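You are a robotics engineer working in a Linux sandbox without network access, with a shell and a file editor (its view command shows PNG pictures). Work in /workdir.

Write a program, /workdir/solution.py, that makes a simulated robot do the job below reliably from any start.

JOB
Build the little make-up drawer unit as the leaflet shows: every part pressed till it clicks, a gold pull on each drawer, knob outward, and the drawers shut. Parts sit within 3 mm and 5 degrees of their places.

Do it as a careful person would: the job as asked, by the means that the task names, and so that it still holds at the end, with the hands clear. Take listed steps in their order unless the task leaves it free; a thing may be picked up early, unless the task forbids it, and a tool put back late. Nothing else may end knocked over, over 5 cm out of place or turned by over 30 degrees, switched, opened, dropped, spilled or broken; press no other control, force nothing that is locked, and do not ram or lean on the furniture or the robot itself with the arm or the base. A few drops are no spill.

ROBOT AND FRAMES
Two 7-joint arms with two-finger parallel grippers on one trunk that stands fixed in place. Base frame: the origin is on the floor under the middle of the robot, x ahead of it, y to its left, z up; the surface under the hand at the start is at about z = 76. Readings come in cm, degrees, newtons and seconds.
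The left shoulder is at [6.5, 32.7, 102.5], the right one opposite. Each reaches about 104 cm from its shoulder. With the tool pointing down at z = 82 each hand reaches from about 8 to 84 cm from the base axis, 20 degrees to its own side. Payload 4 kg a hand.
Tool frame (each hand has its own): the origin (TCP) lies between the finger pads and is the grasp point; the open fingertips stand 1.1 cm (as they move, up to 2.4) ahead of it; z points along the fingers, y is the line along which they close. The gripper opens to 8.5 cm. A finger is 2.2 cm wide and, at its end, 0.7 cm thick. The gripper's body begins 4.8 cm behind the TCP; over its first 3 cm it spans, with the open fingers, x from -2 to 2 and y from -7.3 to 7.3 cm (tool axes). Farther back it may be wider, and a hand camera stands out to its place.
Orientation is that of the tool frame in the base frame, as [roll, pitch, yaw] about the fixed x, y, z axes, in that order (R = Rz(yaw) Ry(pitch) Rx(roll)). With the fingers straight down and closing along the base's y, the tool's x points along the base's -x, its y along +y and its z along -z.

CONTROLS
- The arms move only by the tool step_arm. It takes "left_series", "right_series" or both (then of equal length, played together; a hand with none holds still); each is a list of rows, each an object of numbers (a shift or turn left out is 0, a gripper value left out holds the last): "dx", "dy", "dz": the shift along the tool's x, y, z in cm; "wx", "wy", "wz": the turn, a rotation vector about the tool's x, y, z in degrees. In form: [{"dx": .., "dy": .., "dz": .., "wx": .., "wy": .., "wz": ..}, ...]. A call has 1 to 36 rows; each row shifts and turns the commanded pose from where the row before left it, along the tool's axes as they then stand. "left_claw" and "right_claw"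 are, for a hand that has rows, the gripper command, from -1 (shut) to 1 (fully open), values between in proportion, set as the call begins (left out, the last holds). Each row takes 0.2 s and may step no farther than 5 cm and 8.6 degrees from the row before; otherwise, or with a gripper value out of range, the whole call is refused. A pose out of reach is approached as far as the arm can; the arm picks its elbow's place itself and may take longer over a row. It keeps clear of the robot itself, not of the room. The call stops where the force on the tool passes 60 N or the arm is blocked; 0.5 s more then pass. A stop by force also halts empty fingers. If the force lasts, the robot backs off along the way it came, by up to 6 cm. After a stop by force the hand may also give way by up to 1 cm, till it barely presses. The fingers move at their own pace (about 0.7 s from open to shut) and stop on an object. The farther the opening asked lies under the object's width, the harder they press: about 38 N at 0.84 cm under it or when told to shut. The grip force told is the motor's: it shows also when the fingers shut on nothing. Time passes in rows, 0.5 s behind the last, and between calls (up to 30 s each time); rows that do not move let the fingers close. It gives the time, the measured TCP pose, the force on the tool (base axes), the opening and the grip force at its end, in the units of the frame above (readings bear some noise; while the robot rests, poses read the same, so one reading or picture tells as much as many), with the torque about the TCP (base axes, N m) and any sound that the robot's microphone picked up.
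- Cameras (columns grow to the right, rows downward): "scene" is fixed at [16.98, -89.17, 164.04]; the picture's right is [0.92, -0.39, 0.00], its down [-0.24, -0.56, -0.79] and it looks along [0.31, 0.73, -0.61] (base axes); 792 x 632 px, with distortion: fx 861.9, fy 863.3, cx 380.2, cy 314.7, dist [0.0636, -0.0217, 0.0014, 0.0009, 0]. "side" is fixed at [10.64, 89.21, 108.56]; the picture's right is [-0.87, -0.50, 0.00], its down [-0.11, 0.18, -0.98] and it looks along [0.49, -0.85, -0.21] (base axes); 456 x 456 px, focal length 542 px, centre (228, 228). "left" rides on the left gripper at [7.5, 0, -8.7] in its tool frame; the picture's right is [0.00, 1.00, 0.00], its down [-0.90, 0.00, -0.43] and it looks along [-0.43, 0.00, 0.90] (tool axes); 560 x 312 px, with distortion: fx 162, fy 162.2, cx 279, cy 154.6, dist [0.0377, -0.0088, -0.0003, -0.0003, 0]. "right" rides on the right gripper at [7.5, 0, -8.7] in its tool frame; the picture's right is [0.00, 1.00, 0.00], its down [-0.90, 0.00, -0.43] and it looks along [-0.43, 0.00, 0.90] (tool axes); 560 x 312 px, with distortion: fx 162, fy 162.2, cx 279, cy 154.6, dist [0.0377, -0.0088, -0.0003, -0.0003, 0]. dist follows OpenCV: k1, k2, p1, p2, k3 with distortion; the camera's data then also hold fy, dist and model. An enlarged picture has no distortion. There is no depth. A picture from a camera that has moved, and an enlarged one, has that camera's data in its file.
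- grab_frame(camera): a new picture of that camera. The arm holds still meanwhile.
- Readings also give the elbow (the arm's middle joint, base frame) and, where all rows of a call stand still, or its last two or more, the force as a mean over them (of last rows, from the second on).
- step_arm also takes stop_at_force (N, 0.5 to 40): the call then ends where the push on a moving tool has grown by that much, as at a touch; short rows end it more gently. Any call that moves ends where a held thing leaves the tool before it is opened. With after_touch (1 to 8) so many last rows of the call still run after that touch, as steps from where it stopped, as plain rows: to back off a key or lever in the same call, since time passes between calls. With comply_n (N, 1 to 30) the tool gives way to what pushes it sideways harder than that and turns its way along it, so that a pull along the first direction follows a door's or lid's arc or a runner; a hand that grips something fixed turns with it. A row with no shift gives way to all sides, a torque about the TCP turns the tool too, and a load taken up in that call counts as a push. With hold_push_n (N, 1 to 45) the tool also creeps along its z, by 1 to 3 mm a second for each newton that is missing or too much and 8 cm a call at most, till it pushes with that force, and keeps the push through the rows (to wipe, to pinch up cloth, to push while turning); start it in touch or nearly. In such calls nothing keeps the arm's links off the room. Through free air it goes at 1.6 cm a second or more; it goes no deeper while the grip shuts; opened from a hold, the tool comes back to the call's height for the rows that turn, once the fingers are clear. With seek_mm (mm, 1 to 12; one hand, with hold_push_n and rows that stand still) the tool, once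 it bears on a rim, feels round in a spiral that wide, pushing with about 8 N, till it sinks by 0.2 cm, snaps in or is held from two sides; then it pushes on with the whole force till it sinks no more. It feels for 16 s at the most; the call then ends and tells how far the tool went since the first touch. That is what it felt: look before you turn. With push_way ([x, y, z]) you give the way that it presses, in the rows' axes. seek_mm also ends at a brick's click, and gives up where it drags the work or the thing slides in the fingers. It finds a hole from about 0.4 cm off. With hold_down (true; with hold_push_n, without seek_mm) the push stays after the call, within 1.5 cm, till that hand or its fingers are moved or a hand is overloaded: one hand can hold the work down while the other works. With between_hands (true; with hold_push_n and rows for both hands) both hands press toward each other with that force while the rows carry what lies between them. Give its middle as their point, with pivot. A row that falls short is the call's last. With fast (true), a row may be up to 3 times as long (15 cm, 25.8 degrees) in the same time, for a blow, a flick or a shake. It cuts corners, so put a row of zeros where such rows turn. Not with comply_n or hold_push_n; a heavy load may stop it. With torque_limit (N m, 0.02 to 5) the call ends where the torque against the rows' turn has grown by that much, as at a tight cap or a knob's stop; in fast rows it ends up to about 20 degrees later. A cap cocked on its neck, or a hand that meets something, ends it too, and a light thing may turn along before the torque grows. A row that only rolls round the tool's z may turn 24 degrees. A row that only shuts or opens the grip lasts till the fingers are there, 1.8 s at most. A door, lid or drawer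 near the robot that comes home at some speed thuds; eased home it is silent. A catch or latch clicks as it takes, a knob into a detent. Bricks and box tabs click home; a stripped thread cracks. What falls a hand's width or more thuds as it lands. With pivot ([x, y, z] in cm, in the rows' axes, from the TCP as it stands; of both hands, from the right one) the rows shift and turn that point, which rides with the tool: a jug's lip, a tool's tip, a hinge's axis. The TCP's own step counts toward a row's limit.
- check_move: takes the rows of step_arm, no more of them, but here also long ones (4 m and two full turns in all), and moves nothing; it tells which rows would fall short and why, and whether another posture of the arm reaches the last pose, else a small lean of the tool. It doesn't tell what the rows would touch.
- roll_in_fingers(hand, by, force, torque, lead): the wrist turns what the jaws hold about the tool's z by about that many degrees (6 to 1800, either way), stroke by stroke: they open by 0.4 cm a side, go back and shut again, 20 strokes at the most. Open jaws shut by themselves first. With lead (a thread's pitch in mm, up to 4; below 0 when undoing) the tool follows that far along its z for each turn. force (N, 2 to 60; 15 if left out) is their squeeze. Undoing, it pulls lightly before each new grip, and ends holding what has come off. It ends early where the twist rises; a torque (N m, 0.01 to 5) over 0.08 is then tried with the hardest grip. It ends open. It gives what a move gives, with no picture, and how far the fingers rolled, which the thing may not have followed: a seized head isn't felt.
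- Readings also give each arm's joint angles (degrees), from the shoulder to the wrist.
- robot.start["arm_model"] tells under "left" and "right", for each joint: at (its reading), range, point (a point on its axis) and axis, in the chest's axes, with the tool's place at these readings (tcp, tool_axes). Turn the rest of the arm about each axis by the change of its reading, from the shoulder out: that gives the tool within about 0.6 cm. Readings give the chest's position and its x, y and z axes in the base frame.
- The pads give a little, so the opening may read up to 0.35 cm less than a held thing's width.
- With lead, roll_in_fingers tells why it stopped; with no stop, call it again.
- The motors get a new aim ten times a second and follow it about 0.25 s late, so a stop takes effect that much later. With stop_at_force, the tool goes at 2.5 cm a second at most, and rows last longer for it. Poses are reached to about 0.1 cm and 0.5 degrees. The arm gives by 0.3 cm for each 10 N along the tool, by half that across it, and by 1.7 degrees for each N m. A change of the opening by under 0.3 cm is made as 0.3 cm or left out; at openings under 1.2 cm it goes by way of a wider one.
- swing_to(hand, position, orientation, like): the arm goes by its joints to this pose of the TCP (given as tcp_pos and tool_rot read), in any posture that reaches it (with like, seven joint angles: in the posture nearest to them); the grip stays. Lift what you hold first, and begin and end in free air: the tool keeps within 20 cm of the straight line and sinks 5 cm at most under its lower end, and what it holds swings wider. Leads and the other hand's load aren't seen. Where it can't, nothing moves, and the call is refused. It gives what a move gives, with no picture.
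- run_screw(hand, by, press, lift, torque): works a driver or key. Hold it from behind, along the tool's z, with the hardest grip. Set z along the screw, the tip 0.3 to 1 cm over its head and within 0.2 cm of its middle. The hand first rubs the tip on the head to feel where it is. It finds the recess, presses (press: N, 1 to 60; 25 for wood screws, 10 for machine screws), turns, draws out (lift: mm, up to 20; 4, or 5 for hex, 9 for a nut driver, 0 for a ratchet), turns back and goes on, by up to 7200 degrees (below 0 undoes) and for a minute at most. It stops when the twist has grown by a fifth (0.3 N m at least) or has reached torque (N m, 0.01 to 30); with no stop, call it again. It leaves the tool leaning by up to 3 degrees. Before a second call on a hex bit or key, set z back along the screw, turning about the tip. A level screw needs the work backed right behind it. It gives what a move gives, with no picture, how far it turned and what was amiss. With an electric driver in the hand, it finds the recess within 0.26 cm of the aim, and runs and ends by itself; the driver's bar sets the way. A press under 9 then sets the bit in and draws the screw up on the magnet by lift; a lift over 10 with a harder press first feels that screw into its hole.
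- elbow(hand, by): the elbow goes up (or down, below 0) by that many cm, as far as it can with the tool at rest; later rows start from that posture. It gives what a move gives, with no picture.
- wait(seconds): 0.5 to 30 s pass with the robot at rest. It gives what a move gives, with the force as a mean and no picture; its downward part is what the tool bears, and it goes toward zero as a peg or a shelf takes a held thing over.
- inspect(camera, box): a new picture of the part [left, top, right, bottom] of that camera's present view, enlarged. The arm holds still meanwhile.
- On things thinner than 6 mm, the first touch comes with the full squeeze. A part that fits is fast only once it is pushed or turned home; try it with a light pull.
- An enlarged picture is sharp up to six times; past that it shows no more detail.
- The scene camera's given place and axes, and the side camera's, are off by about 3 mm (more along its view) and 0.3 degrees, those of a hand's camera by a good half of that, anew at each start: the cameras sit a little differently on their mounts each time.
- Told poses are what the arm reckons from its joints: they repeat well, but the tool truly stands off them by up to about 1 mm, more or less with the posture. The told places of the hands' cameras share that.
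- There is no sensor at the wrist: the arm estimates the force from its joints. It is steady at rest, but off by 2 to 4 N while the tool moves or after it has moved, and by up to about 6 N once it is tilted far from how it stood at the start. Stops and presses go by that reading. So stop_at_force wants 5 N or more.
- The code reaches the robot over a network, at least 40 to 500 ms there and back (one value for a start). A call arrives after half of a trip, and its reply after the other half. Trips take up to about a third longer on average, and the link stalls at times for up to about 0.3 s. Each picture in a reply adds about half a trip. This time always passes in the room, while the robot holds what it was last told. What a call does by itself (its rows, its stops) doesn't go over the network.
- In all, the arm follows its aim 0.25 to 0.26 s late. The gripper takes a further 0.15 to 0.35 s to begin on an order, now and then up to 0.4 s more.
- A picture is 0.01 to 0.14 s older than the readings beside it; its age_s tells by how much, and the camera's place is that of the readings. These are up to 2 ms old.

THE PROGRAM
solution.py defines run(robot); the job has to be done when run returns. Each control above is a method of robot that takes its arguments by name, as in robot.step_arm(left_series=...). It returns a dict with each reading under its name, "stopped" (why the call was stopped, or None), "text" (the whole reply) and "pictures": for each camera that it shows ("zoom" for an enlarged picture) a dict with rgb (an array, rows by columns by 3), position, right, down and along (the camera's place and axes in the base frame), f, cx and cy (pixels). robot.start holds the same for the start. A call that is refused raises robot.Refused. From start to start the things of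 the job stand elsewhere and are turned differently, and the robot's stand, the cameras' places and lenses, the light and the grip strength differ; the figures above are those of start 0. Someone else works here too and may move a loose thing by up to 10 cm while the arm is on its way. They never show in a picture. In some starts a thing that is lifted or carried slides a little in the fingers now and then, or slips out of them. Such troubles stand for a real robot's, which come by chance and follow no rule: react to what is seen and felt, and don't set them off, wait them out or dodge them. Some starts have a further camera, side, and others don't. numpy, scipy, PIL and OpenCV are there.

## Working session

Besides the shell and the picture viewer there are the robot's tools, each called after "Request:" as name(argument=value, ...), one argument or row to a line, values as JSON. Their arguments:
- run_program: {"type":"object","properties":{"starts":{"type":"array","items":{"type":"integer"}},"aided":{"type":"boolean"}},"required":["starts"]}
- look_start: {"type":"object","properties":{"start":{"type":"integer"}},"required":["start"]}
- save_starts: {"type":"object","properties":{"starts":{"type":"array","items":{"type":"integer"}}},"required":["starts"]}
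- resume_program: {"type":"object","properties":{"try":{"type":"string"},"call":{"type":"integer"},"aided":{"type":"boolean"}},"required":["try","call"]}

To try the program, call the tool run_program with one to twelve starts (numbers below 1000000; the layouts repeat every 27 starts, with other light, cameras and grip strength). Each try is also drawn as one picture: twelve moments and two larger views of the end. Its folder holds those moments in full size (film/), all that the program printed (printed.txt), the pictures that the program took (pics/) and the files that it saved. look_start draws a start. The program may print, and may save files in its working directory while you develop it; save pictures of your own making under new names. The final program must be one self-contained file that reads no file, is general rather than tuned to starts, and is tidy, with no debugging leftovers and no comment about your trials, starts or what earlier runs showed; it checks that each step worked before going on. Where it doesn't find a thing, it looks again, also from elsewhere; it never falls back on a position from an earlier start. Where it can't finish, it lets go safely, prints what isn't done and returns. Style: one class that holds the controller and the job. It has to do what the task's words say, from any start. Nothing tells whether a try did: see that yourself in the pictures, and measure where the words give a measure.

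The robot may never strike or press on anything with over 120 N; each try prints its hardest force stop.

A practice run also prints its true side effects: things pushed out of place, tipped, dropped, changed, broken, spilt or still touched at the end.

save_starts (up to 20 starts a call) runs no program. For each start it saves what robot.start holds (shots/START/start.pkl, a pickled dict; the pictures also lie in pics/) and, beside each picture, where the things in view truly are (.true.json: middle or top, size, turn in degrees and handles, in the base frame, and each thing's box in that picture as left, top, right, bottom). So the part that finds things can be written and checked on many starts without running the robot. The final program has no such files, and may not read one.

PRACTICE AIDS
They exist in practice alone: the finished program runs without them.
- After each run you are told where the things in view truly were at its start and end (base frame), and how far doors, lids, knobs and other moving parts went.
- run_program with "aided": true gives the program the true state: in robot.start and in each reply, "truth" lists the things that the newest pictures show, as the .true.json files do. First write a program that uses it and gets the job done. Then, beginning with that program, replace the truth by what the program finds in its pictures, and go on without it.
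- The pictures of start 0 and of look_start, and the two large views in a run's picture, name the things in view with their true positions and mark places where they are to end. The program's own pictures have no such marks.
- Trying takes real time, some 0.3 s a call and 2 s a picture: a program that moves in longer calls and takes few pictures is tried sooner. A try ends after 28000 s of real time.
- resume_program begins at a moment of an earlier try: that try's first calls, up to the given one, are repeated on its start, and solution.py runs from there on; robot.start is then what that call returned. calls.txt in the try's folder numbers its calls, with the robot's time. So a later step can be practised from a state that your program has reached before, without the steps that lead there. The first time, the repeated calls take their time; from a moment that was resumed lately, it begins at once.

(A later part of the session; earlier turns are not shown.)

```bash
cd /workdir && ls && wc -l src/*.py && cat src/d_ctrl.py | sed -n 1,420p
```

```text
__pycache__
dev
pics
runs
shots
solution.py
src
start0
view
  313 src/a_geom.py
  152 src/b_vision.py
  113 src/c_find.py
  876 src/d_ctrl.py
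 1454 total

# ---------------------------------------------------------------- the job

SIDE_SEATS = [shift(-0.6, 5.75, 0.6), shift(-0.6, -5.75, 0.6)]
BACK_SEAT = shift(4.55, 0, 0.6)
DRAWER_SEATS = [shift(-0.4, 0, z) for z in (1.6, 5.1, 8.6)]
PULL_SEAT = shift(-5.175, 0, 2.2)
TRAY_SEAT = shift(0, 0, 11.9)
DIVIDER_SEAT = shift(0, 0, 1.3)

# How deep a part goes into its seat, the corner that goes in first, and the way that it is then drawn along.
JOINTS = {'side': Record(force=42, depth=1.0, corner=np.array([-4.5, 0, 0]), way=np.array([-1, 0, 0])),
          'back': Record(force=42, depth=1.0, corner=np.array([0, 6.0, 0]), way=np.array([0, 1, 0])),
          'tray': Record(force=6, depth=0.9, corner=np.array([-5.1, 0, 0]), way=np.array([1, 0, 0])),
          'divider': Record(force=35, depth=1.9, corner=np.array([5.15, 0, 0]), way=np.array([1, 0, 0])),
          'pull': Record(force=17, depth=1.6, way=np.zeros(3))}
SYMMETRIES = {'side': [HALF_TURN], 'back': [HALF_TURN], 'divider': [HALF_TURN]}

# How far a carried part keeps from other things, and the lanes along the board in which it may go round them.
MARGINS = {'pull': 1.0, 'drawer': 1.5, 'tray': 3.0, 'side': 2.2, 'back': 2.2, 'divider': 2.2}
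LANES = (0.5, -3.0, -7.0, -8.5)

# The spaces that a drawer needs in front of the plinth, the back panel behind it, and a hand before a drawer's knob.
APRON = shift(-12.5)
APRON_SPACE = np.reshape([-21.5, -5.7, -6.5, 6.5, -1, 12], (1, 3, 2))
BACK_SPACE = np.reshape([4.6, 6.2, -21, 6.5, 2, 18], (1, 3, 2))
KNOB_SPACE = np.reshape([-9.8, -4.7, -3.4, 3.4, 0.5, 12], (1, 3, 2))

# The kit's board: how high it lies, and where its racks and the leaflet stand on it.
BOARD_HEIGHT = 76.9
RACKED = {'side 1': shift(6.2, -30.4), 'side 2': shift(6.2, -35.9), 'back': shift(7.8, -19.5),
          'divider': shift(-6.2, -33.5)}
FIXTURES = {'board': np.eye(4), 'table': shift(z=-0.9), 'leaflet': shift(13.15, 0, -0.9) @ turn(y=28)}
SCATTERED = {'plinth': ['plinth'], 'drawer': ['drawer 1', 'drawer 2', 'drawer 3'], 'tray': ['tray'],
             'pull': ['pull 1', 'pull 2', 'pull 3']}
MOVABLE = ('drawer', 'tray', 'pull')

# How a pull can be set down, the most useful way first.
PULL_STANCES = [np.eye(4), *(shift(z=0.275) @ turn(y=angle) for angle in (90, -90)),
                *(shift(z=0.4) @ turn(x=angle) for angle in (90, -90)), OVER]

STIFFNESS = 14.0
LOOKING = turn(y=-15) @ HALF_TURN @ DOWN
READY_JOINTS = [-5, 15, -25, 95, 5, 70, -30]


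class DrawerUnitBuilder:
    """Moves the two arms, keeps track of where the parts are, and builds the unit.

    One hand works at a time while the other waits beside the unit and lends its camera. A RuntimeError is a setback:
    the parts are looked for anew and the step is tried again.
    """

    def __init__(self, robot):
        self.robot = robot
        self.readings = dict(robot.start)
        self.lenses = {hand: robot.start['pictures'][hand] for hand in SIDES}
        self.aims = {hand: self.tool(hand) for hand in SIDES}
        self.parks = {hand: shift(38, 44 * side, 110) @ HALF_TURN @ DOWN for hand, side in SIDES.items()}
        self.mounts = {hand: np.zeros(3) for hand in SIDES}
        self.poses = {}
        self.former = {}
        self.fitted = {}
        self.hand = self.load = self.grip = self.subject = self.origin = None
        self.width = 0.0
        self.clicked = False

    # ------------------------------------------------------------ what is where

    def family(self, name):
        """A part and all that is fitted to it."""
        return [name] + [m for child, (base, _) in self.fitted.items() if base == name for m in self.family(child)]

    def root(self, name):
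        return self.root(self.fitted[name][0]) if name in self.fitted else name

    def loose(self, *kinds):
        return [name for name in self.poses if kind_of(name) in kinds and name not in self.fitted]

    def put(self, name, pose):
        self.poses[name] = pose
        for child, (base, seat) in self.fitted.items():
            if base == name:
                self.put(child, pose @ seat)

    def attach(self, name, base, seat):
        self.fitted[name] = base, seat
        self.put(base, self.poses[base])

    def forget(self, name):
        for member in self.family(name):
            self.poses.pop(member, None)

    def doubt(self, name):
        """Has a part looked for anew."""
        self.former[name] = self.poses[name]
        self.forget(name)

    def bodies(self, name, pose):
        """The boxes and poses of a part's family, were the part at pose."""
        change = pose @ inverse(self.poses[name])
        return [(shape_of(member).boxes, change @ self.poses[member]) for member in self.family(name)]

    def things(self, without=()):
        return [(shape_of(name).boxes, pose) for name, pose in self.poses.items() if name not in without]

    def outline(self, name):
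        return np.vstack([carry(self.poses[member], shape_of(member).corners) for member in self.family(name)])

    # ------------------------------------------------------------ moving

    def call(self, control, **arguments):
        reply = getattr(self.robot, control)(**arguments)
        self.readings.update(reply)
        self.clicked |= any(line.startswith('heard') and 'snap' in line for line in reply['text'].splitlines())
        if self.load:
            self.put(self.load, self.tool() @ self.grip)
        return reply

    def tool(self, hand=None):
        hand = hand or self.hand
        pose = shift(*self.readings[hand + '_tcp_pos'])
        pose[:3, :3] = Rotation.from_euler('xyz', self.readings[hand + '_tool_rot'], degrees=True).as_matrix()
        return pose

    def force(self):
        return np.array(self.readings[self.hand + '_ft_force'])

    def opening(self, hand=None):
        return self.readings[(hand or self.hand) + '_width']

    def path(self, goals, pace=4.0):
        """Poses in short steps through the goals, turning the way round that the wrist allows."""
        poses = [self.aims[self.hand]]
        twist = -SIDES[self.hand] * self.readings[self.hand + '_joint angles'][6]
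        for goal in goals:
            start = poses[-1]
            (lean0, heading0), (lean1, heading1) = lean_and_heading(start), lean_and_heading(goal)
            swing, new_twist = wrap(heading1 - heading0), posture(self.hand, goal)[2]
            distance, angle = gap_between(start, goal)
            if angle > 20 or distance > 20:
                swing += 360 * np.round((new_twist - twist - swing) / 360)
                twist = new_twist
            count = max(1, distance / pace, (abs(swing) + np.linalg.norm(lean1 - lean0)) / min(8.4, 4 * pace))
            for t in np.linspace(0, 1, int(np.ceil(count)) + 1)[1:]:
                poses.append(within_reach(self.hand, shift(*(place_of(start) * (1 - t) + place_of(goal) * t))
                                          @ turn(*(lean0 * (1 - t) + lean1 * t)) @ turn(z=heading0 + swing * t) @ DOWN))
        return poses

    def move(self, *goals, pace=4.0, opening=None, rest=1, **options):
        """Moves the hand through the goals and lets it settle for rest rows. Tells why it stopped short, if it did."""
        hand = self.hand
        poses = self.path(goals, pace)
        poses += poses[-1:] * rest
        if opening is not None:
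            options[hand + '_claw'] = float(np.clip(2 * opening / FULL_OPENING - 1, -1, 1))
        for first in range(0, len(poses) - 1, 36):
            part = poses[first:first + 37]
            steps = [inverse(a) @ b for a, b in zip(part, part[1:])]
            rows = [dict(zip(('dx', 'dy', 'dz', 'wx', 'wy', 'wz'), map(float, [*place_of(s), *rotvec_of(s)])))
                    for s in steps]
            reply = self.call('step_arm', **{hand + '_series': rows}, **options)
            short = reply['stopped'] or ('out of reach' in reply['text'] and 'out of reach')
            self.aims[hand] = self.tool() if short else part[-1]
            if self.load and (self.opening() < 0.5 * self.width or 'left the tool' in (short or '')):
                self.subject, self.load = self.load, None
                raise RuntimeError(f'the {kind_of(self.subject)} slipped out of the fingers')
            if short:
                return short
        return None

    def go(self, *goals, **options):
        """A move that has to arrive."""
        short = self.move(*goals, **{'rest': 2, **options})
        if short:
            raise RuntimeError(f'the {self.hand} hand was stopped on its way ({short})')

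    def nudge(self, way, **options):
        return self.move(shift(*way) @ self.aims[self.hand], **{'pace': 0.4, **options})

    def resync(self):
        """In free air: takes up any large gap between the pose thought to be commanded and the measured one."""
        distance, angle = gap_between(self.aims[self.hand], self.tool())
        if distance > 0.2 or angle > 1:
            goal, self.aims[self.hand] = self.aims[self.hand], self.tool()
            self.move(goal, pace=1.5, rest=2)

    def creep(self, poses):
        """Brings the held part to each pose in turn, making up for what the joints' friction left of the step before."""
        lead, twist = np.zeros(3), np.zeros(3)
        for pose in poses:
            goal = pose @ inverse(self.grip)
            self.move(shift(*place_of(goal) + lead) @ turn(*twist) @ shift(*-place_of(goal)) @ goal, pace=0.5)
            lead += 0.8 * (place_of(goal) - place_of(self.tool()))
            twist += 0.7 * rotvec_of(goal @ inverse(self.tool()))
            self.note('creep', inverse(self.tool() @ self.grip) @ pose)

    def follow(self, start, *poses, pace=0.2):
        """Moves the held part on from start, where creeping has left it, with the same allowance for friction."""
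        hold = inverse(start) @ self.aims[self.hand]
        self.move(*(pose @ hold for pose in poses), pace=pace)
        self.note('follow', inverse(poses[-1]) @ self.poses[self.load], self.force())

    def travel(self, goal, opening=None):
        """Goes up, across and down to a pose, no higher than it takes to clear everything."""
        start, load, other = self.aims[self.hand], self.load, OTHER_HAND[self.hand]
        boxes = hand_boxes(max(self.opening(), opening or 0))
        things = self.things(without=self.family(load) if load else ())
        things.append((hand_boxes(self.opening(other)), self.tool(other)))

        def is_clear(tool):
            return ((not load or room(self.bodies(load, tool @ self.grip), things) > MARGINS[kind_of(load)])
                    and room([(boxes, tool)], things) > (1.0 if load else 1.5))

        def in_lane(tool, lane):
            board = self.poses['board']
            return shift(*(lane - (inverse(board) @ tool @ self.grip)[0, 3]) * board[:3, 0]) @ tool

        for height in np.arange(min(start[2, 3], goal[2, 3]), 125, 1.0):
            first, last = (shift(z=max(0, height - end[2, 3])) @ end for end in (start, goal))
            if not (is_clear(first) and is_clear(last)):
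                continue
            rise = len(self.path([first], 2.0))
            for way in [[], *([in_lane(first, lane), in_lane(last, lane)] for lane in LANES if load)]:
                poses = self.path([first, *way, last], 2.0)[rise:]
                if all(map(is_clear, poses[3::4] + poses)):
                    return self.go(first, *way, last, goal, pace=2.0 if load else 4.0, opening=opening)
        raise RuntimeError(f'the {self.hand} hand finds no free way')

    def park(self):
        self.travel(self.parks[self.hand], 0)
        if abs(self.readings[self.hand + '_joint angles'][0]) > 65:
            self.unwind()

    def unwind(self):
        """Swings the arm to its parking pose, in the posture that leaves its joints the most play."""
        park = self.parks[self.hand]
        angles = Rotation.from_matrix(park[:3, :3]).as_euler('xyz', degrees=True)
        self.call('swing_to', hand=self.hand, position=place_of(park).tolist(), orientation=angles.tolist(),
                  like=READY_JOINTS)
        self.aims[self.hand] = park

    def use(self, hand):
        if self.hand not in (None, hand):
            self.park()
        self.hand = hand

    # ------------------------------------------------------------ looking

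    def look(self, points, margin=1.0, hand=None):
        """An enlarged picture from a hand's camera that shows the points with a margin round them."""
        hand = hand or self.hand
        tool, lens = self.tool(hand), self.lenses[hand]
        local = (carry(inverse(tool), points) - CAMERA_MOUNT) @ CAMERA_AXES.T
        depth = np.maximum(local[:, 2:], 1.0)
        flat = np.vstack([(local[:, :2] - margin) / depth, (local[:, :2] + margin) / depth]).clip(-2, 2)
        size = np.array(lens['rgb'].shape[1::-1], float)
        pixels = np.clip(lens['f'] * flat + (lens['cx'], lens['cy']), 0, size)
        half = size / 2 * np.clip(np.max(np.ptp(pixels, axis=0) / size), 1 / 6, 1)
        middle = np.clip((pixels.min(0) + pixels.max(0)) / 2, half, size - half)
        reply = self.call('inspect', camera=hand, box=[float(v) for v in (*(middle - half), *(middle + half))])
        picture = reply['pictures']['zoom']
        view = view_of(picture, tool[:3, :3] @ self.mounts[hand])
        mount = np.eye(4)
        mount[:3, :3] = view.axes.T @ CAMERA_AXES
        view.tool = shift(*picture['position']) @ mount @ shift(*-CAMERA_MOUNT)
        other = OTHER_HAND[hand]
        view.blockers = [(hand_boxes(self.opening(hand) + 0.1)[:7] + (-0.05, 0.05), view.tool),
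                         (hand_boxes(self.opening(other)) + (-0.1, 0.1), self.tool(other))]
        return view

    def look_at(self, name, margin=1.0, hand=None):
        return self.look(self.outline(name), margin, hand)

    def calibrate(self, station):
        """Finds how the camera sits on its mount, from where it sees the open fingers before changing backgrounds."""
        outline, views = pad_outline(), []
        for heading in (30, -25, 12):
            self.go(station @ turn(z=heading), opening=FULL_OPENING)
            view = self.look(carry(self.tool(), outline.points), 0.6)
            view.blockers = []
            views.append(moved(view, inverse(view.tool)))
        pose, share = fit(views, outline, np.eye(4), (0.2, 0.2, 0.2, 0, 0, 0))
        self.note('cal', self.hand, -place_of(pose), share)
        if share > 0.7:
            self.mounts[self.hand] = -place_of(pose)

    def measure(self, name, views, spread, pivot=None, tries=2000):
        """Fits a part, with all that is fitted to it, to the views, starting from where it is thought to be."""
        members, pose = self.family(name), self.poses[name]
        shape = joined([shape_of(m) for m in members], [inverse(pose) @ self.poses[m] for m in members])
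        found, share = fit(views, shape, pose, spread, pivot, self.things(without=(*members, *FIXTURES)), tries)
        frame = pose if pivot is None else pivot
        if tries >= 2000: self.note('measure', name, len(views), inverse(frame) @ found @ inverse(pose) @ frame, share)
        return found, share

    def accept(self, name, pose, share):
        """Takes over a part's measured pose if the pictures bear it out."""
        if share < 0.42:
            self.subject = name
            raise RuntimeError(f'the {kind_of(name)} is not where it was')
        self.put(name, pose)
        if name == self.load:
            self.grip = inverse(self.tool()) @ pose

    def correct(self, name, views, spread):
        self.accept(name, *self.measure(name, views, spread))

    def measure_load(self, views, doubt):
        """Measures the held part, which may have slid or swivelled between the pads."""
        name, pads = self.load, self.tool() @ shift(z=1.4)
        pose, share = self.measure(name, views, (0.2 * doubt, 0.04, 0.2 * doubt, 0.5, 1.2 * doubt, 0.4), pads)
        for angle in range(-36, 37, 9) if share < 0.55 else ():
            self.put(name, pads @ turn(y=angle) @ inverse(pads) @ self.tool() @ self.grip)
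            other_pose, other_share = self.measure(name, views, (0.7, 0.04, 0.7, 0.5, 3, 0.4), pads, 1500)
            if other_share > max(share + 0.03, 0.5):
                pose, share = other_pose, other_share
        self.put(name, self.tool() @ self.grip)
        return pose, share

    def sight(self, base, doubt=1.0, covered=False):
        """Measures the held part and its base with both hands' cameras; a covered base keeps its last measure."""
        name, watcher = self.load, OTHER_HAND[self.hand]
        margin = 0.6 + doubt / 2
        views = [self.look_at(name, margin)]
        if not covered:
            self.correct(base, [self.look_at(base, margin), *views], (0.2 * doubt, 0.2 * doubt, 0.08, 0.3, 0.3, doubt))
        seen, share = self.measure(base, [self.look_at(base, margin, watcher)], (0.25, 0.25, 0.25, 0.25, 0.25, 0.25))
        if share > 0.5:
            views.append(moved(self.look_at(name, margin, watcher), self.poses[base] @ inverse(seen)))
        self.accept(name, *self.measure_load(views, doubt))

    # ------------------------------------------------------------ finding the parts

    def ready_arms(self):
        for self.hand in SIDES:
            self.unwind()
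        for hand, side in SIDES.items():
            self.use(hand)
            self.calibrate(shift(50, 24 * side, 108) @ LOOKING)

    def overview(self, middle, depth, variant):
        """Pictures from above of the strip that runs left and right of middle; each variant from other places."""
        views = []
        for hand in sorted(SIDES, key=lambda h: h != self.hand):
            self.use(hand)
            for y in SIDES[hand] * np.array([10, 31]) + (0, 7, -7)[variant]:
                self.travel(middle @ shift(-9 - 2 * variant, y, 31) @ LOOKING)
                views.append(self.look(carry(middle, [(-depth / 2, y, 0), (depth / 2, y, 0)]), 0))
        return views

    def find_fixtures(self, variant):
        """Finds the board, and with it the racks, the panels in them and the leaflet."""
        views = self.overview(shift(60, 0, BOARD_HEIGHT), 48, variant)
        board, share = fit(views, SHAPES['board'], find_board(views, BOARD_HEIGHT), (0.4, 0.4, 0.1, 0, 0, 0.5))
        self.note('board', board, share)
        if share < 0.3:
            return
        self.poses.update({name: board @ place for name, place in {**FIXTURES, **RACKED}.items()})
        self.poses.update({'rack ' + name: self.poses[name] @ turn(z=90 * (name == 'back')) for name in RACKED})
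        self.parks = {hand: board @ shift(-24, 38 * side, 29) @ turn(x=-20 * side) @ turn(z=70 * side - 180) @ DOWN
                      for hand, side in SIDES.items()}

    def close_views(self, spot, radius, variant):
        """Two pictures of a spot from nearby."""
        x, y, _ = place_of(spot)
        self.use('left' if y > self.poses['board'][1, 3] - 8 else 'right')
        views = []
        for ahead, aside in np.outer((-1, 1), ((3, 6), (-3, 6), (5, 2))[variant]):
            self.travel(shift(np.clip(x, 45, 75) - 9 + ahead, y + aside, BOARD_HEIGHT + 22) @ LOOKING)
            views.append(self.look([place_of(spot)], radius))
        return views

    def is_vacant(self, name, pose):
        """Whether the known parts leave room for a part at pose. Only a pull may lie inside another part."""
        is_pull = kind_of(name) == 'pull'
        things = [(shape_of(n).boxes if is_pull else shape_of(n).bounds[None], p) for n, p in self.poses.items()
                  if n not in (*FIXTURES, 'rack ' + name) and (is_pull or kind_of(n) != 'pull')]
        return room([(shape_of(name).bounds[None], pose)], things) > -0.9

    def best_fit(self, names, views, starts, spread):
        """Which of the named parts fits the views best, from which start. Gives its share, name and pose."""
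        def trial(name, start, tries):
            self.put(name, start)
            pose, share = self.measure(name, views, spread, shift(*place_of(start)), tries)
            self.forget(name)
            return share + 0.04 * (len(self.family(name)) - 1), name, pose

        unlike = {len(self.family(name)): name for name in names}.values()
        rough = sorted((trial(name, start, 500) for name in unlike for start in starts), key=first_of)
        return max((trial(name, pose, 1500) for _, name, pose in rough[-6:]), key=first_of)

    def examine(self, names, spot, variant):
        """Looks closely whether one of the named parts lies at a spot, and how. If so, its pose is kept."""
        kind, board = kind_of(names[0]), self.poses['board']
        views = self.close_views(spot, 3.2 if kind == 'pull' else 8.5, variant)
        if kind == 'pull':
            search = partial(self.best_fit, names, views, spread=(0.3, 0.3, 0.2, 4, 4, 6))
            share, name, pose = found = search(resting_poses(spot, board))
            if share < 0.8:
                share, name, pose = max(found, search(resting_poses(pose, board)), key=first_of)
        else:
            share, name, pose = self.best_fit(names, views, [spot, spot @ HALF_TURN], (0.3, 0.3, 0.25, 3, 3, 1.5))
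        self.note('examined', name, spot, pose, share)
        if share < 0.53 or not self.is_vacant(name, pose):
            return
        if kind == 'pull':
            pose = self.likelier_way_up(names, pose)
        elif kind == 'drawer' and len(self.family(name)) == 1:
            front, back = (notch_contrast(views, p) for p in (pose, pose @ HALF_TURN))
            self.note('notch', front, back)
            if abs(front - back) < (0.8, 0.5, 0)[variant]:
                return
            pose = pose if front > back else pose @ HALF_TURN
        self.put(name, pose)

    def likelier_way_up(self, names, pose):
        """A pull looks the same upside down. Its top is taken to be where it was, or else up or off the board."""
        top = 0.3 * (unit(way_out(pose, self.poses['board'])) + (0, 0, 1))
        known = [name for name in names if name in self.former]
```

```bash
cd /workdir && cat src/d_ctrl.py | sed -n 420,900p
```

```text
        known = [name for name in names if name in self.former]
        if known:
            top += self.former.pop(min(known, key=lambda n: gap_between(self.former[n], pose)[0]))[:3, 2]
        return pose if pose[:3, 2] @ top > 0 else pose @ OVER

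    def find_scattered(self, variant):
        """Checks that the loose parts lie where they were, and looks for those that do not. Gives the missing ones."""
        board = self.poses['board']
        views = self.overview(board, 38, variant)
        spots = {kind: find_gold(views, board[2, 3]) if kind == 'pull' else find_rims(views, kind, board[2, 3])
                 for kind, names in SCATTERED.items() if set(names) - set(self.fitted)}
        for name in self.loose(*SCATTERED):
            kind, pose = kind_of(name), self.poses[name]
            if kind == 'plinth' and len(self.family(name)) > 1:
                self.correct(name, views, (0.5, 0.5, 0.05, 0.1, 0.1, 2))
            elif not any(np.linalg.norm((pose - spot)[:2, 3]) < (1.6 if kind == 'pull' else 1) and
                         (kind == 'pull' or abs(wrap(2 * (yaw_of(pose) - yaw_of(spot)))) < 12) for spot in spots[kind]):
                self.note('lost', name)
                self.doubt(name)

        def missing(kind):
            return [name for name in SCATTERED[kind] if name not in self.poses]

        for kind in spots:
            near = (spot for spot in spots[kind] if (np.abs((spot - board)[:2, 3]) < (21, 51)).all())
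            free = (spot for spot in near if self.is_vacant(kind, spot))
            for spot in itertools.islice(free, len(missing(kind)) + 3):
                if missing(kind):
                    self.examine(missing(kind), spot, variant)
        for name in set(RACKED) - set(self.poses):
            self.examine([name], board @ RACKED[name], variant)
        return [name for names in (RACKED, *SCATTERED.values()) for name in names if name not in self.poses]

    def survey(self):
        for variant in range(3):
            if 'board' not in self.poses:
                self.find_fixtures(variant)
            missing = self.find_scattered(variant) if 'board' in self.poses else ['board']
            if not missing:
                return
        raise RuntimeError(f'a {kind_of(missing[0])} is not to be found')

    # ------------------------------------------------------------ grasping

    def choose_grasp(self, name, targets, grasps=None):
        """The best way to take a part from where it is to one of the targets, or None."""
        pose = self.poses[name]
        ends = list(itertools.product(targets, (np.eye(4), *SYMMETRIES.get(kind_of(name), ()))))
        top = max(p[2, 3] for p in (pose, *targets)) + 4.5

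        def effort_at(hand, part, grasp):
            return sum(effort(hand, shift(z=z - part[2, 3]) @ part @ grasp.pose) for z in (part[2, 3], top)) / 2

        options = []
        for grasp, hand in itertools.product(grasps or GRASPS[kind_of(name)], [self.hand] if self.load else SIDES):
            cost = grasp.cost + effort_at(hand, pose, grasp) + 0.5 * (hand != self.hand)
            for rank, (target, symmetry) in enumerate(ends if cost < np.inf else ()):
                total = cost + effort_at(hand, target @ symmetry, grasp) + 0.02 * rank
                if total < np.inf:
                    options.append(Record(cost=total, hand=hand, grasp=grasp, target=target, symmetry=symmetry))
        idle = {hand: [(hand_boxes(0) + (-4, 4), self.parks[OTHER_HAND[hand]])] for hand in SIDES}
        everything, others = self.things(), self.things(without=self.family(name))
        best, rooms = None, {}
        for option in sorted(options, key=lambda o: o.cost):
            if best and option.cost > best.cost:
                break
            grasp, key, end = option.grasp, (id(option.grasp), option.hand), option.target @ option.symmetry
            if key not in rooms:
                rooms[key] = [hand_room(pose @ grasp.pose, grasp.width, play, everything + idle[option.hand])
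                              for play in (0.9, 0.55)]
            if max(rooms[key]) > 0.05:
                end_room = hand_room(end @ grasp.pose, grasp.width, 0.55,
                                     others + self.bodies(name, end) + idle[option.hand])
                option.play = 0.9 if rooms[key][0] > 0.19 else 0.55
                option.cost += 20 * (max(0, 0.2 - max(rooms[key])) + max(0, 0.2 - end_room)) + 2 * (0.9 - option.play)
                if end_room > 0.05 and (not best or option.cost < best.cost):
                    best = option
        return best

    def approach(self, name, plan):
        """Brings the hand near to its grasp and measures the part from there. Gives the pose of the grasp."""
        grasp, self.subject, self.width = plan.grasp, name, plan.grasp.width
        self.note('PLAN', name, plan.hand, plan.cost, plan.play, grasp.pose)
        self.use(plan.hand)
        self.travel(self.poses[name] @ grasp.pose @ shift(z=-4.5), grasp.width and grasp.width + 2 * plan.play)
        self.correct(self.root(name), [self.look_at(self.root(name))], (0.3, 0.3, 0.1, 0.7, 0.7, 2))
        return self.poses[name] @ grasp.pose

    def pick(self, name, plan):
        grasp, tool = plan.grasp, self.approach(name, plan)
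        self.go(tool @ shift(z=-3), tool, pace=1.0, stop_at_force=12)
        slip = inverse(self.tool()) @ tool
        self.move(opening=0, rest=5)
        if not -0.2 < self.opening() - grasp.width < 0.3:
            raise RuntimeError(f'the fingers missed the {kind_of(name)}')
        self.grip = shift(slip[0, 3], 0, slip[2, 3]) @ turn(y=rotvec_of(slip)[1]) @ inverse(plan.symmetry @ grasp.pose)
        self.origin = self.poses[name] = self.poses[name] @ inverse(plan.symmetry)
        self.load = name
        self.go(shift(z=MARGINS[kind_of(name)] + 0.4) @ self.aims[self.hand], pace=1.0)

    def let_go(self):
        self.load = None
        self.move(opening=self.width + 1.1, rest=4)
        self.move(self.aims[self.hand] @ shift(z=-4.5), pace=1.5, rest=2)
        self.resync()

    def set_down(self, target):
        name = self.load
        self.travel(shift(z=MARGINS[kind_of(name)] + 0.8) @ target @ inverse(self.grip))
        pose, share = self.measure_load([self.look_at(name)], doubt=2)
        if share > 0.5:
            self.accept(name, pose, share)
        goal = target @ inverse(self.grip)
        self.move(shift(z=1.5) @ goal, shift(z=0.4) @ goal, shift(z=-0.15) @ goal, pace=0.5, stop_at_force=10)
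        self.let_go()
        self.put(name, target)

    # ------------------------------------------------------------ making room

    def is_bench(self, name, place):
        """Whether a drawer at this place can be worked on from its front, well away from the board's edges."""
        local = inverse(self.poses['board']) @ place
        x, y, _ = place_of(local @ PULL_SEAT)
        others = self.things(without=(*self.family(name), *self.loose('pull'), 'board', 'table'))
        return (tilt_of(local) < 2 and abs(yaw_of(local)) < 100 and x > -6.2 and abs(y) < 36
                and room([(KNOB_SPACE, place)], others) > 0)

    def free_places(self, name, spaces):
        """Level places for a part, one in each zone of the board, the roomiest and nearest first.

        A pull is best kept from the front edge and to the left of the unit, where the drawers are."""
        shape, board, is_pull = shape_of(name), self.poses['board'], kind_of(name) == 'pull'
        things = [(shape_of(n).bounds[None], p) for n, p in self.poses.items()
                  if n not in (*self.family(name), 'board', 'table')] + list(spaces)
        zones = {}
        for x, y, yaw in itertools.product(np.arange(-10.5, 11, 1.5), np.arange(-37.5, 38, 1.5),
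                                           [0] if is_pull else [0, 90, -90]):
            place = shift(x, y, -shape.bounds[2, 0]) @ turn(z=yaw)
            if (np.abs(carry(place, 0.85 * shape.corners)) < SHAPES['board'].bounds[:, 1] + (-0.5, -0.5, 99)).all():
                gap = room([(shape.bounds[None], board @ place)], things)
                if gap > 0.7:
                    cost = gap_between(board @ place, self.poses[name])[0] / 20 + abs(yaw) / 100 - min(gap, 3 + is_pull)
                    cost += is_pull * (0.4 * max(0, -4.5 - x) + 0.15 * max(0, 5 - y))
                    zones.setdefault((x // 6, y // (15 if is_pull else 4.5), yaw), []).append((cost, board @ place))
        return [place for _, place in sorted((min(zone, key=first_of) for zone in zones.values()), key=first_of)]

    def benches(self, name, places):
        return [place for place in places if self.is_bench(name, place)][:12]

    def plan_for(self, name, targets, grasps=None, spaces=()):
        """A way to take a part to one of the targets. If there is none, the part or a neighbour is moved first."""
        near = sorted(set(self.loose(*MOVABLE)) - {name},
                      key=lambda n: room(self.bodies(n, self.poses[n]), self.bodies(name, self.poses[name])))
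        movers = iter([name, name, *near[:1], name, *near[1:2], name, name])
        while not (plan := self.choose_grasp(name, targets, grasps)):
            keep_clear = [*spaces, (shape_of(name).bounds[None] + (-3, 3), self.poses[name])]
            keep_clear += [(shape_of(name).bounds[None], target) for target in targets[:1]]
            if not any(n in self.loose(*MOVABLE) and self.put_aside(n, keep_clear) for n in movers):
                raise RuntimeError(f'the {kind_of(name)} cannot be taken')
        return plan

    def put_aside(self, name, spaces):
        """Moves a part to a free place outside the spaces, if it can.

        A pull is righted as far as one grasp allows; its top must not point away from the robot for the next grasp."""
        places = self.free_places(name, spaces)
        choices = [self.benches(name, places)] * (kind_of(name) == 'drawer') + [places[:12]]
        if kind_of(name) == 'pull':
            places = [place @ turn(z=yaw) for place in places[:10] for yaw in range(0, 360, 45)]
            choices = [[place @ stance for place in places if (place @ stance)[0, 2] < 0.1]
                       for stance in PULL_STANCES if -135 < tilt_of(stance) - tilt_of(self.poses[name]) < 45]
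        held = self.load and [Record(pose=inverse(self.grip), width=self.width, cost=0.0)]
        plan = next(filter(None, (self.choose_grasp(name, targets, held) for targets in choices)), None)
        if plan:
            if not held:
                self.pick(name, plan)
            self.set_down(plan.target)
        return bool(plan)

    def clear(self, spaces, without=()):
        """Takes the loose parts out of the spaces."""
        for _ in range(8):
            inside = [n for n in self.loose(*MOVABLE) if n not in without
                      and room(self.bodies(n, self.poses[n]), spaces) < 0]
            if not inside:
                return
            if not any(self.put_aside(name, spaces) for name in inside):
                name = inside[0]
                plan = self.plan_for(name, self.free_places(name, spaces)[:12], spaces=spaces)
                self.pick(name, plan)
                self.set_down(plan.target)
        raise RuntimeError('there is no room beside the plinth')

    # ------------------------------------------------------------ fitting

    def height_over(self, pose):
        """How far the hand stands above where it would be with the held part at pose."""
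        return self.tool()[2, 3] - (pose @ inverse(self.grip))[2, 3]

    def hook_in(self, seat, joint):
        """Dips one corner of the held part into its slot, draws it to the slot's end and lets the rest down."""
        axis = np.cross((0, 0, 1), unit(joint.corner))
        across = np.cross((0, 0, 1), joint.way)
        full_tilt = np.degrees(0.325 / np.linalg.norm(joint.corner))

        def pose(height, along=-0.3, tilt=1.0, aside=0.0):
            return (seat @ shift(*joint.corner + along * joint.way + aside * across + (0, 0, joint.depth + height))
                    @ turn(*tilt * full_tilt * axis) @ shift(*-joint.corner))

        self.creep([pose(height) for height in (1.0, 0.7, 0.45, 0.25)])
        dipped = pose(-0.4)
        self.follow(pose(0.25), dipped)
        for aside in (0.15, 0.3):
            if self.height_over(dipped) > 0.18:
                self.follow(dipped, pose(-0.4, aside=aside), pose(-0.4, aside=-aside), dipped, pace=0.1)
        if self.height_over(dipped) > 0.22:
            return False
        sunk = pose(-joint.depth, 0.1, 0)
        self.follow(dipped, pose(-0.4, 0.1), pose(-0.55, 0.2, 0.4), pose(-0.6, 0.15, 0), sunk, pace=0.15)
        return self.height_over(seat) < 0.5

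    def feel_in(self, seat, joint):
        """Lowers the held part straight into its seat, feeling round for the way in if it meets the rim."""
        self.creep([shift(z=joint.depth + height) @ seat for height in (1.0, 0.7, 0.45, 0.25)])
        calm = self.force()
        self.nudge([0, 0, -0.85], pace=0.3)
        if self.height_over(seat) > joint.depth - 0.3:
            self.move(self.tool(), pace=0.5)
            self.move(rest=10, hold_push_n=15, seek_mm=3, push_way=(-self.tool()[2, :3]).tolist())
            self.aims[self.hand] = shift(z=-max(0, (self.force() - calm)[2]) / STIFFNESS) @ self.tool()
        return self.height_over(seat) < joint.depth - 0.3

    def press(self, limit, calm):
        """Presses straight down, harder and harder, till something clicks; then eases off."""
        for _ in range(3 + limit // 4):
            push = self.force() - calm
            if self.clicked or push[2] > limit:
                break
            self.nudge([*0.03 * push[:2], -0.45])
        self.note('pressed', self.force() - calm, self.clicked)
        self.move(self.tool(), pace=0.5)

    def mount(self, base, seat):
        """Puts the held part, which hovers near its seat in base, into that seat and presses it till it clicks."""
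        name, root = self.load, self.root(base)
        joint, is_tray = JOINTS[kind_of(name)], name == 'tray'
        self.clicked = False

        def over(height):
            return self.poses[base] @ seat @ shift(*(0, 0, joint.depth + height) - 0.6 * joint.way) @ inverse(self.grip)

        for _ in range(5):
            if is_tray:
                self.go(shift(*1.7 * (self.poses[name] - self.tool())[:2, 3]) @ over(3), pace=2.0)
            self.sight(root, doubt=3)
            if effort(self.hand, over(0)) == np.inf:
                raise RuntimeError(f'the {kind_of(name)} has turned in the fingers')
            self.go(*[over(3)] * is_tray, over(1.3), pace=1.0)
            self.sight(root, covered=is_tray)
            calm = self.force()
            entered = (self.feel_in if kind_of(name) == 'pull' else self.hook_in)(self.poses[base] @ seat, joint)
            if entered:
                self.press(joint.force, calm)
            if self.clicked or entered and is_tray:
                break
            seated = self.height_over(self.poses[base] @ seat) < 0.4
            self.go(shift(z=joint.depth + 2) @ self.tool(), pace=1.0)
            self.resync()
            if seated and kind_of(name) == 'pull':
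                self.grip, self.origin, self.poses[name] = (p @ OVER for p in (self.grip, self.origin, self.poses[name]))
                raise RuntimeError('a pull does not click that way up')
        else:
            self.subject = root
            raise RuntimeError(f'the {kind_of(name)} does not go into its seat')
        self.note('MOUNTED', name, inverse(self.poses[base] @ seat) @ self.poses[name])
        self.let_go()
        self.attach(name, base, seat)
        self.correct(root, [self.look_at(root)], (0.25, 0.25, 0.05, 0.2, 0.2, 1.5))

    def fit_part(self, name, base, seat):
        if name in self.fitted:
            return
        if name == 'back' and not self.load:
            self.clear([(BACK_SPACE, self.poses[base])])
        if not self.load:
            self.pick(name, self.plan_for(name, [self.poses[base] @ seat]))
        over = shift(z=JOINTS[kind_of(name)].depth + MARGINS[kind_of(name)] + 0.8) @ self.poses[base] @ seat @ inverse(self.grip)
        if name == 'back':
            behind = shift(*0.8 * self.poses[base][:3, 0]) @ over
            self.travel(shift(*-14.5 * self.poses[base][:3, 1]) @ behind)
            self.go(behind, pace=2.0)
        else:
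            self.travel(over)
        self.mount(base, seat)

    def fit_tray(self):
        """Sets the tray on the panels and presses it home in its middle, where it cannot tip."""
        self.fit_part('tray', 'plinth', TRAY_SEAT)
        if not self.clicked:
            tool = self.approach('tray', self.plan_for('tray', [self.poses['tray']], TRAY_POKES))
            self.go(tool, pace=1.5)
            calm = self.force()
            self.nudge([0, 0, -1.0])
            self.press(45, calm)
            self.go(tool, tool @ shift(z=-4.5), pace=1.5)
            self.resync()
        if not self.clicked:
            raise RuntimeError('the tray does not click')

    # ------------------------------------------------------------ the drawers

    def slide_in(self, name, seat):
        """Takes a drawer by its knob and slides it into the unit."""
        def pose(out):
            return self.poses['plinth'] @ seat @ shift(-out, 0, 0.13)

        plan = self.choose_grasp(name, [pose(0)], KNOB_GRASPS)
        if not plan:
            self.stand_at_apron(name)
        self.pick(name, plan or self.plan_for(name, [pose(0)], KNOB_GRASPS))
        self.travel(self.poses['plinth'] @ DRAWER_SEATS[0] @ shift(-12.5, 0, 0.13) @ inverse(self.grip))
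        self.go(pose(12.5) @ inverse(self.grip), pace=2.0)
        for _ in range(4):
            self.sight('plinth', doubt=3)
            self.go(pose(11) @ inverse(self.grip), pace=1.0)
            self.sight('plinth')
            self.creep([pose(out) for out in (10.7, 10.3, 10, 9.7)])
            self.follow(pose(9.7), pose(8.5), pace=0.3)
            self.sight('plinth', doubt=2)
            if (inverse(pose(0)) @ self.poses[name])[0, 3] > -9.0:
                break
            self.nudge(-3 * self.poses['plinth'][:3, 0], pace=1.0)
        else:
            raise RuntimeError('the drawer does not go in')
        self.go(pose(7) @ inverse(self.grip), pose(1.5) @ inverse(self.grip), pace=0.8)
        self.sight('plinth')
        self.creep([pose(out) @ shift(z=-0.08) for out in (0.9, 0.4, -0.1)])
        self.let_go()
        self.attach(name, 'plinth', seat)

    def stands_out(self, name):
        """How far a drawer stands out of the unit, as both hands see it from beside it."""
        self.park()
        gaps = []
        for hand in SIDES:
            view = self.look_at('plinth', hand=hand)
            seen = self.measure('plinth', [view], (0.3, 0.3, 0.25, 0.2, 0.2, 1))[0]
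            pose, share = self.measure(name, [moved(view, self.poses['plinth'] @ inverse(seen))], (0.5, 0, 0, 0, 0, 0))
            gaps.append((share, -(inverse(self.poses[name]) @ pose)[0, 3]))
        self.note('gaps', name, gaps)
        return np.average([gap for _, gap in gaps], weights=[share ** 4 + 1e-6 for share, _ in gaps])

    def shut(self, name):
        """Checks that a drawer is shut, and pushes it with the fingertips if it is not."""
        for _ in range(3):
            if self.stands_out(name) < 0.15:
                return
            tool = self.approach(name, self.plan_for(name, [self.poses[name]], DRAWER_POKES))
            self.go(tool, pace=1.5)
            self.nudge(2.15 * self.poses[name][:3, 0], pace=0.3, rest=2)
            self.go(tool, tool @ shift(z=-3), pace=1.0)
        raise RuntimeError('a drawer does not shut')

    def stand_at_apron(self, name):
        apron, spaces = level(self.poses['plinth']) @ APRON, [(APRON_SPACE, self.poses['plinth'])]
        self.clear(spaces, without=[name])
        distance, angle = gap_between(self.poses[name], apron)
        if distance > 1 or angle > 6:
            self.pick(name, self.plan_for(name, [apron], spaces=spaces))
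            self.set_down(apron)

    def next_drawer(self):
        """Chooses the drawer to fit next, and stands it where it can get its pull if it has none."""
        def rank(name):
            gap = room(self.bodies(name, self.poses[name]), [(APRON_SPACE, self.poses['plinth'])])
            return gap > 0, -len(self.family(name)), not self.is_bench(name, self.poses[name]), gap

        name = min(self.loose('drawer'), key=rank)
        if len(self.family(name)) == 1 and not self.is_bench(name, self.poses[name]):
            places = self.free_places(name, ())
            plan = self.choose_grasp(name, self.benches(name, places))
            if plan:
                self.pick(name, plan)
                self.set_down(plan.target)
            else:
                self.stand_at_apron(name)
        return name

    def fit_drawer(self, seat):
        """Gives a drawer its pull and slides it in."""
        name = next((n for n, (_, place) in self.fitted.items() if place is seat), None)
        if not name:
            name = self.next_drawer()
            spaces = [(APRON_SPACE, self.poses['plinth']), (KNOB_SPACE, self.poses[name])]
            if len(self.family(name)) == 1:
                pulls = sorted(self.loose('pull'), key=lambda n: room(self.bodies(n, self.poses[n]), spaces))
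                pull = next((n for n in pulls if self.choose_grasp(n, [self.poses[name] @ PULL_SEAT])), pulls[0])
                self.clear(spaces, without=[name, pull])
                self.fit_part(pull, name, PULL_SEAT)
            self.clear(spaces, without=[name])
            self.slide_in(name, seat)
        self.shut(name)

    # ------------------------------------------------------------ the whole job

    def recover(self, kinds):
        """After a setback: puts a held part of the given kinds back, backs off, and doubts the part concerned."""
        self.aims[self.hand] = self.tool()
        name = self.load
        if not name:
            self.let_go()
        elif kind_of(name) in kinds:
            inside = room(self.bodies(name, self.poses[name]), self.things(without=self.family(name))) < 0.5
            if kind_of(name) == 'drawer' and inside:
                self.go(shift((self.poses['plinth'] @ APRON - self.poses[name])[0, 3]) @ self.tool(), pace=1.0)
            if kind_of(name) not in MOVABLE or not self.put_aside(name, [(APRON_SPACE, self.poses['plinth'])]):
                self.set_down(self.origin)
            self.doubt(name)
        if self.subject != self.load and self.subject in self.loose(*MARGINS):
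            self.doubt(self.subject)

    def carry_out(self, step, look_first):
        """Tries a step till it has worked. Tells what kept it from working, if it never did."""
        for attempt in range(6):
            try:
                if attempt:
                    self.recover(MOVABLE if attempt < 2 else MARGINS)
                if (attempt or look_first) and not self.load:
                    self.survey()
                step()
                return None
            except (RuntimeError, self.robot.Refused) as setback:
                trouble = str(setback)
                self.note('SETBACK', trouble)
        return trouble

    def build(self):
        steps = [('left side panel', partial(self.fit_part, 'side 1', 'plinth', SIDE_SEATS[0]), True),
                 ('right side panel', partial(self.fit_part, 'side 2', 'plinth', SIDE_SEATS[1]), False),
                 ('back panel', partial(self.fit_part, 'back', 'plinth', BACK_SEAT), False),
                 *((f'{storey} drawer', partial(self.fit_drawer, seat), True)
                   for storey, seat in zip(('bottom', 'middle', 'top'), DRAWER_SEATS)),
                 ('top tray', self.fit_tray, True),
                 ('divider', partial(self.fit_part, 'divider', 'tray', DIVIDER_SEAT), False),
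                 ('shutting the drawers', lambda: [self.shut(name) for name in SCATTERED['drawer']], False)]
        self.ready_arms()
        for done, (label, step, look_first) in enumerate(steps):
            self.tag = label
            trouble = self.carry_out(step, look_first)
            if trouble:
                print(f'Stopped: {trouble}. Not done:', ', '.join(step[0] for step in steps[done:]))
                self.recover(MARGINS)
                break
        self.park()

    def note(self, *a):
        pass
```

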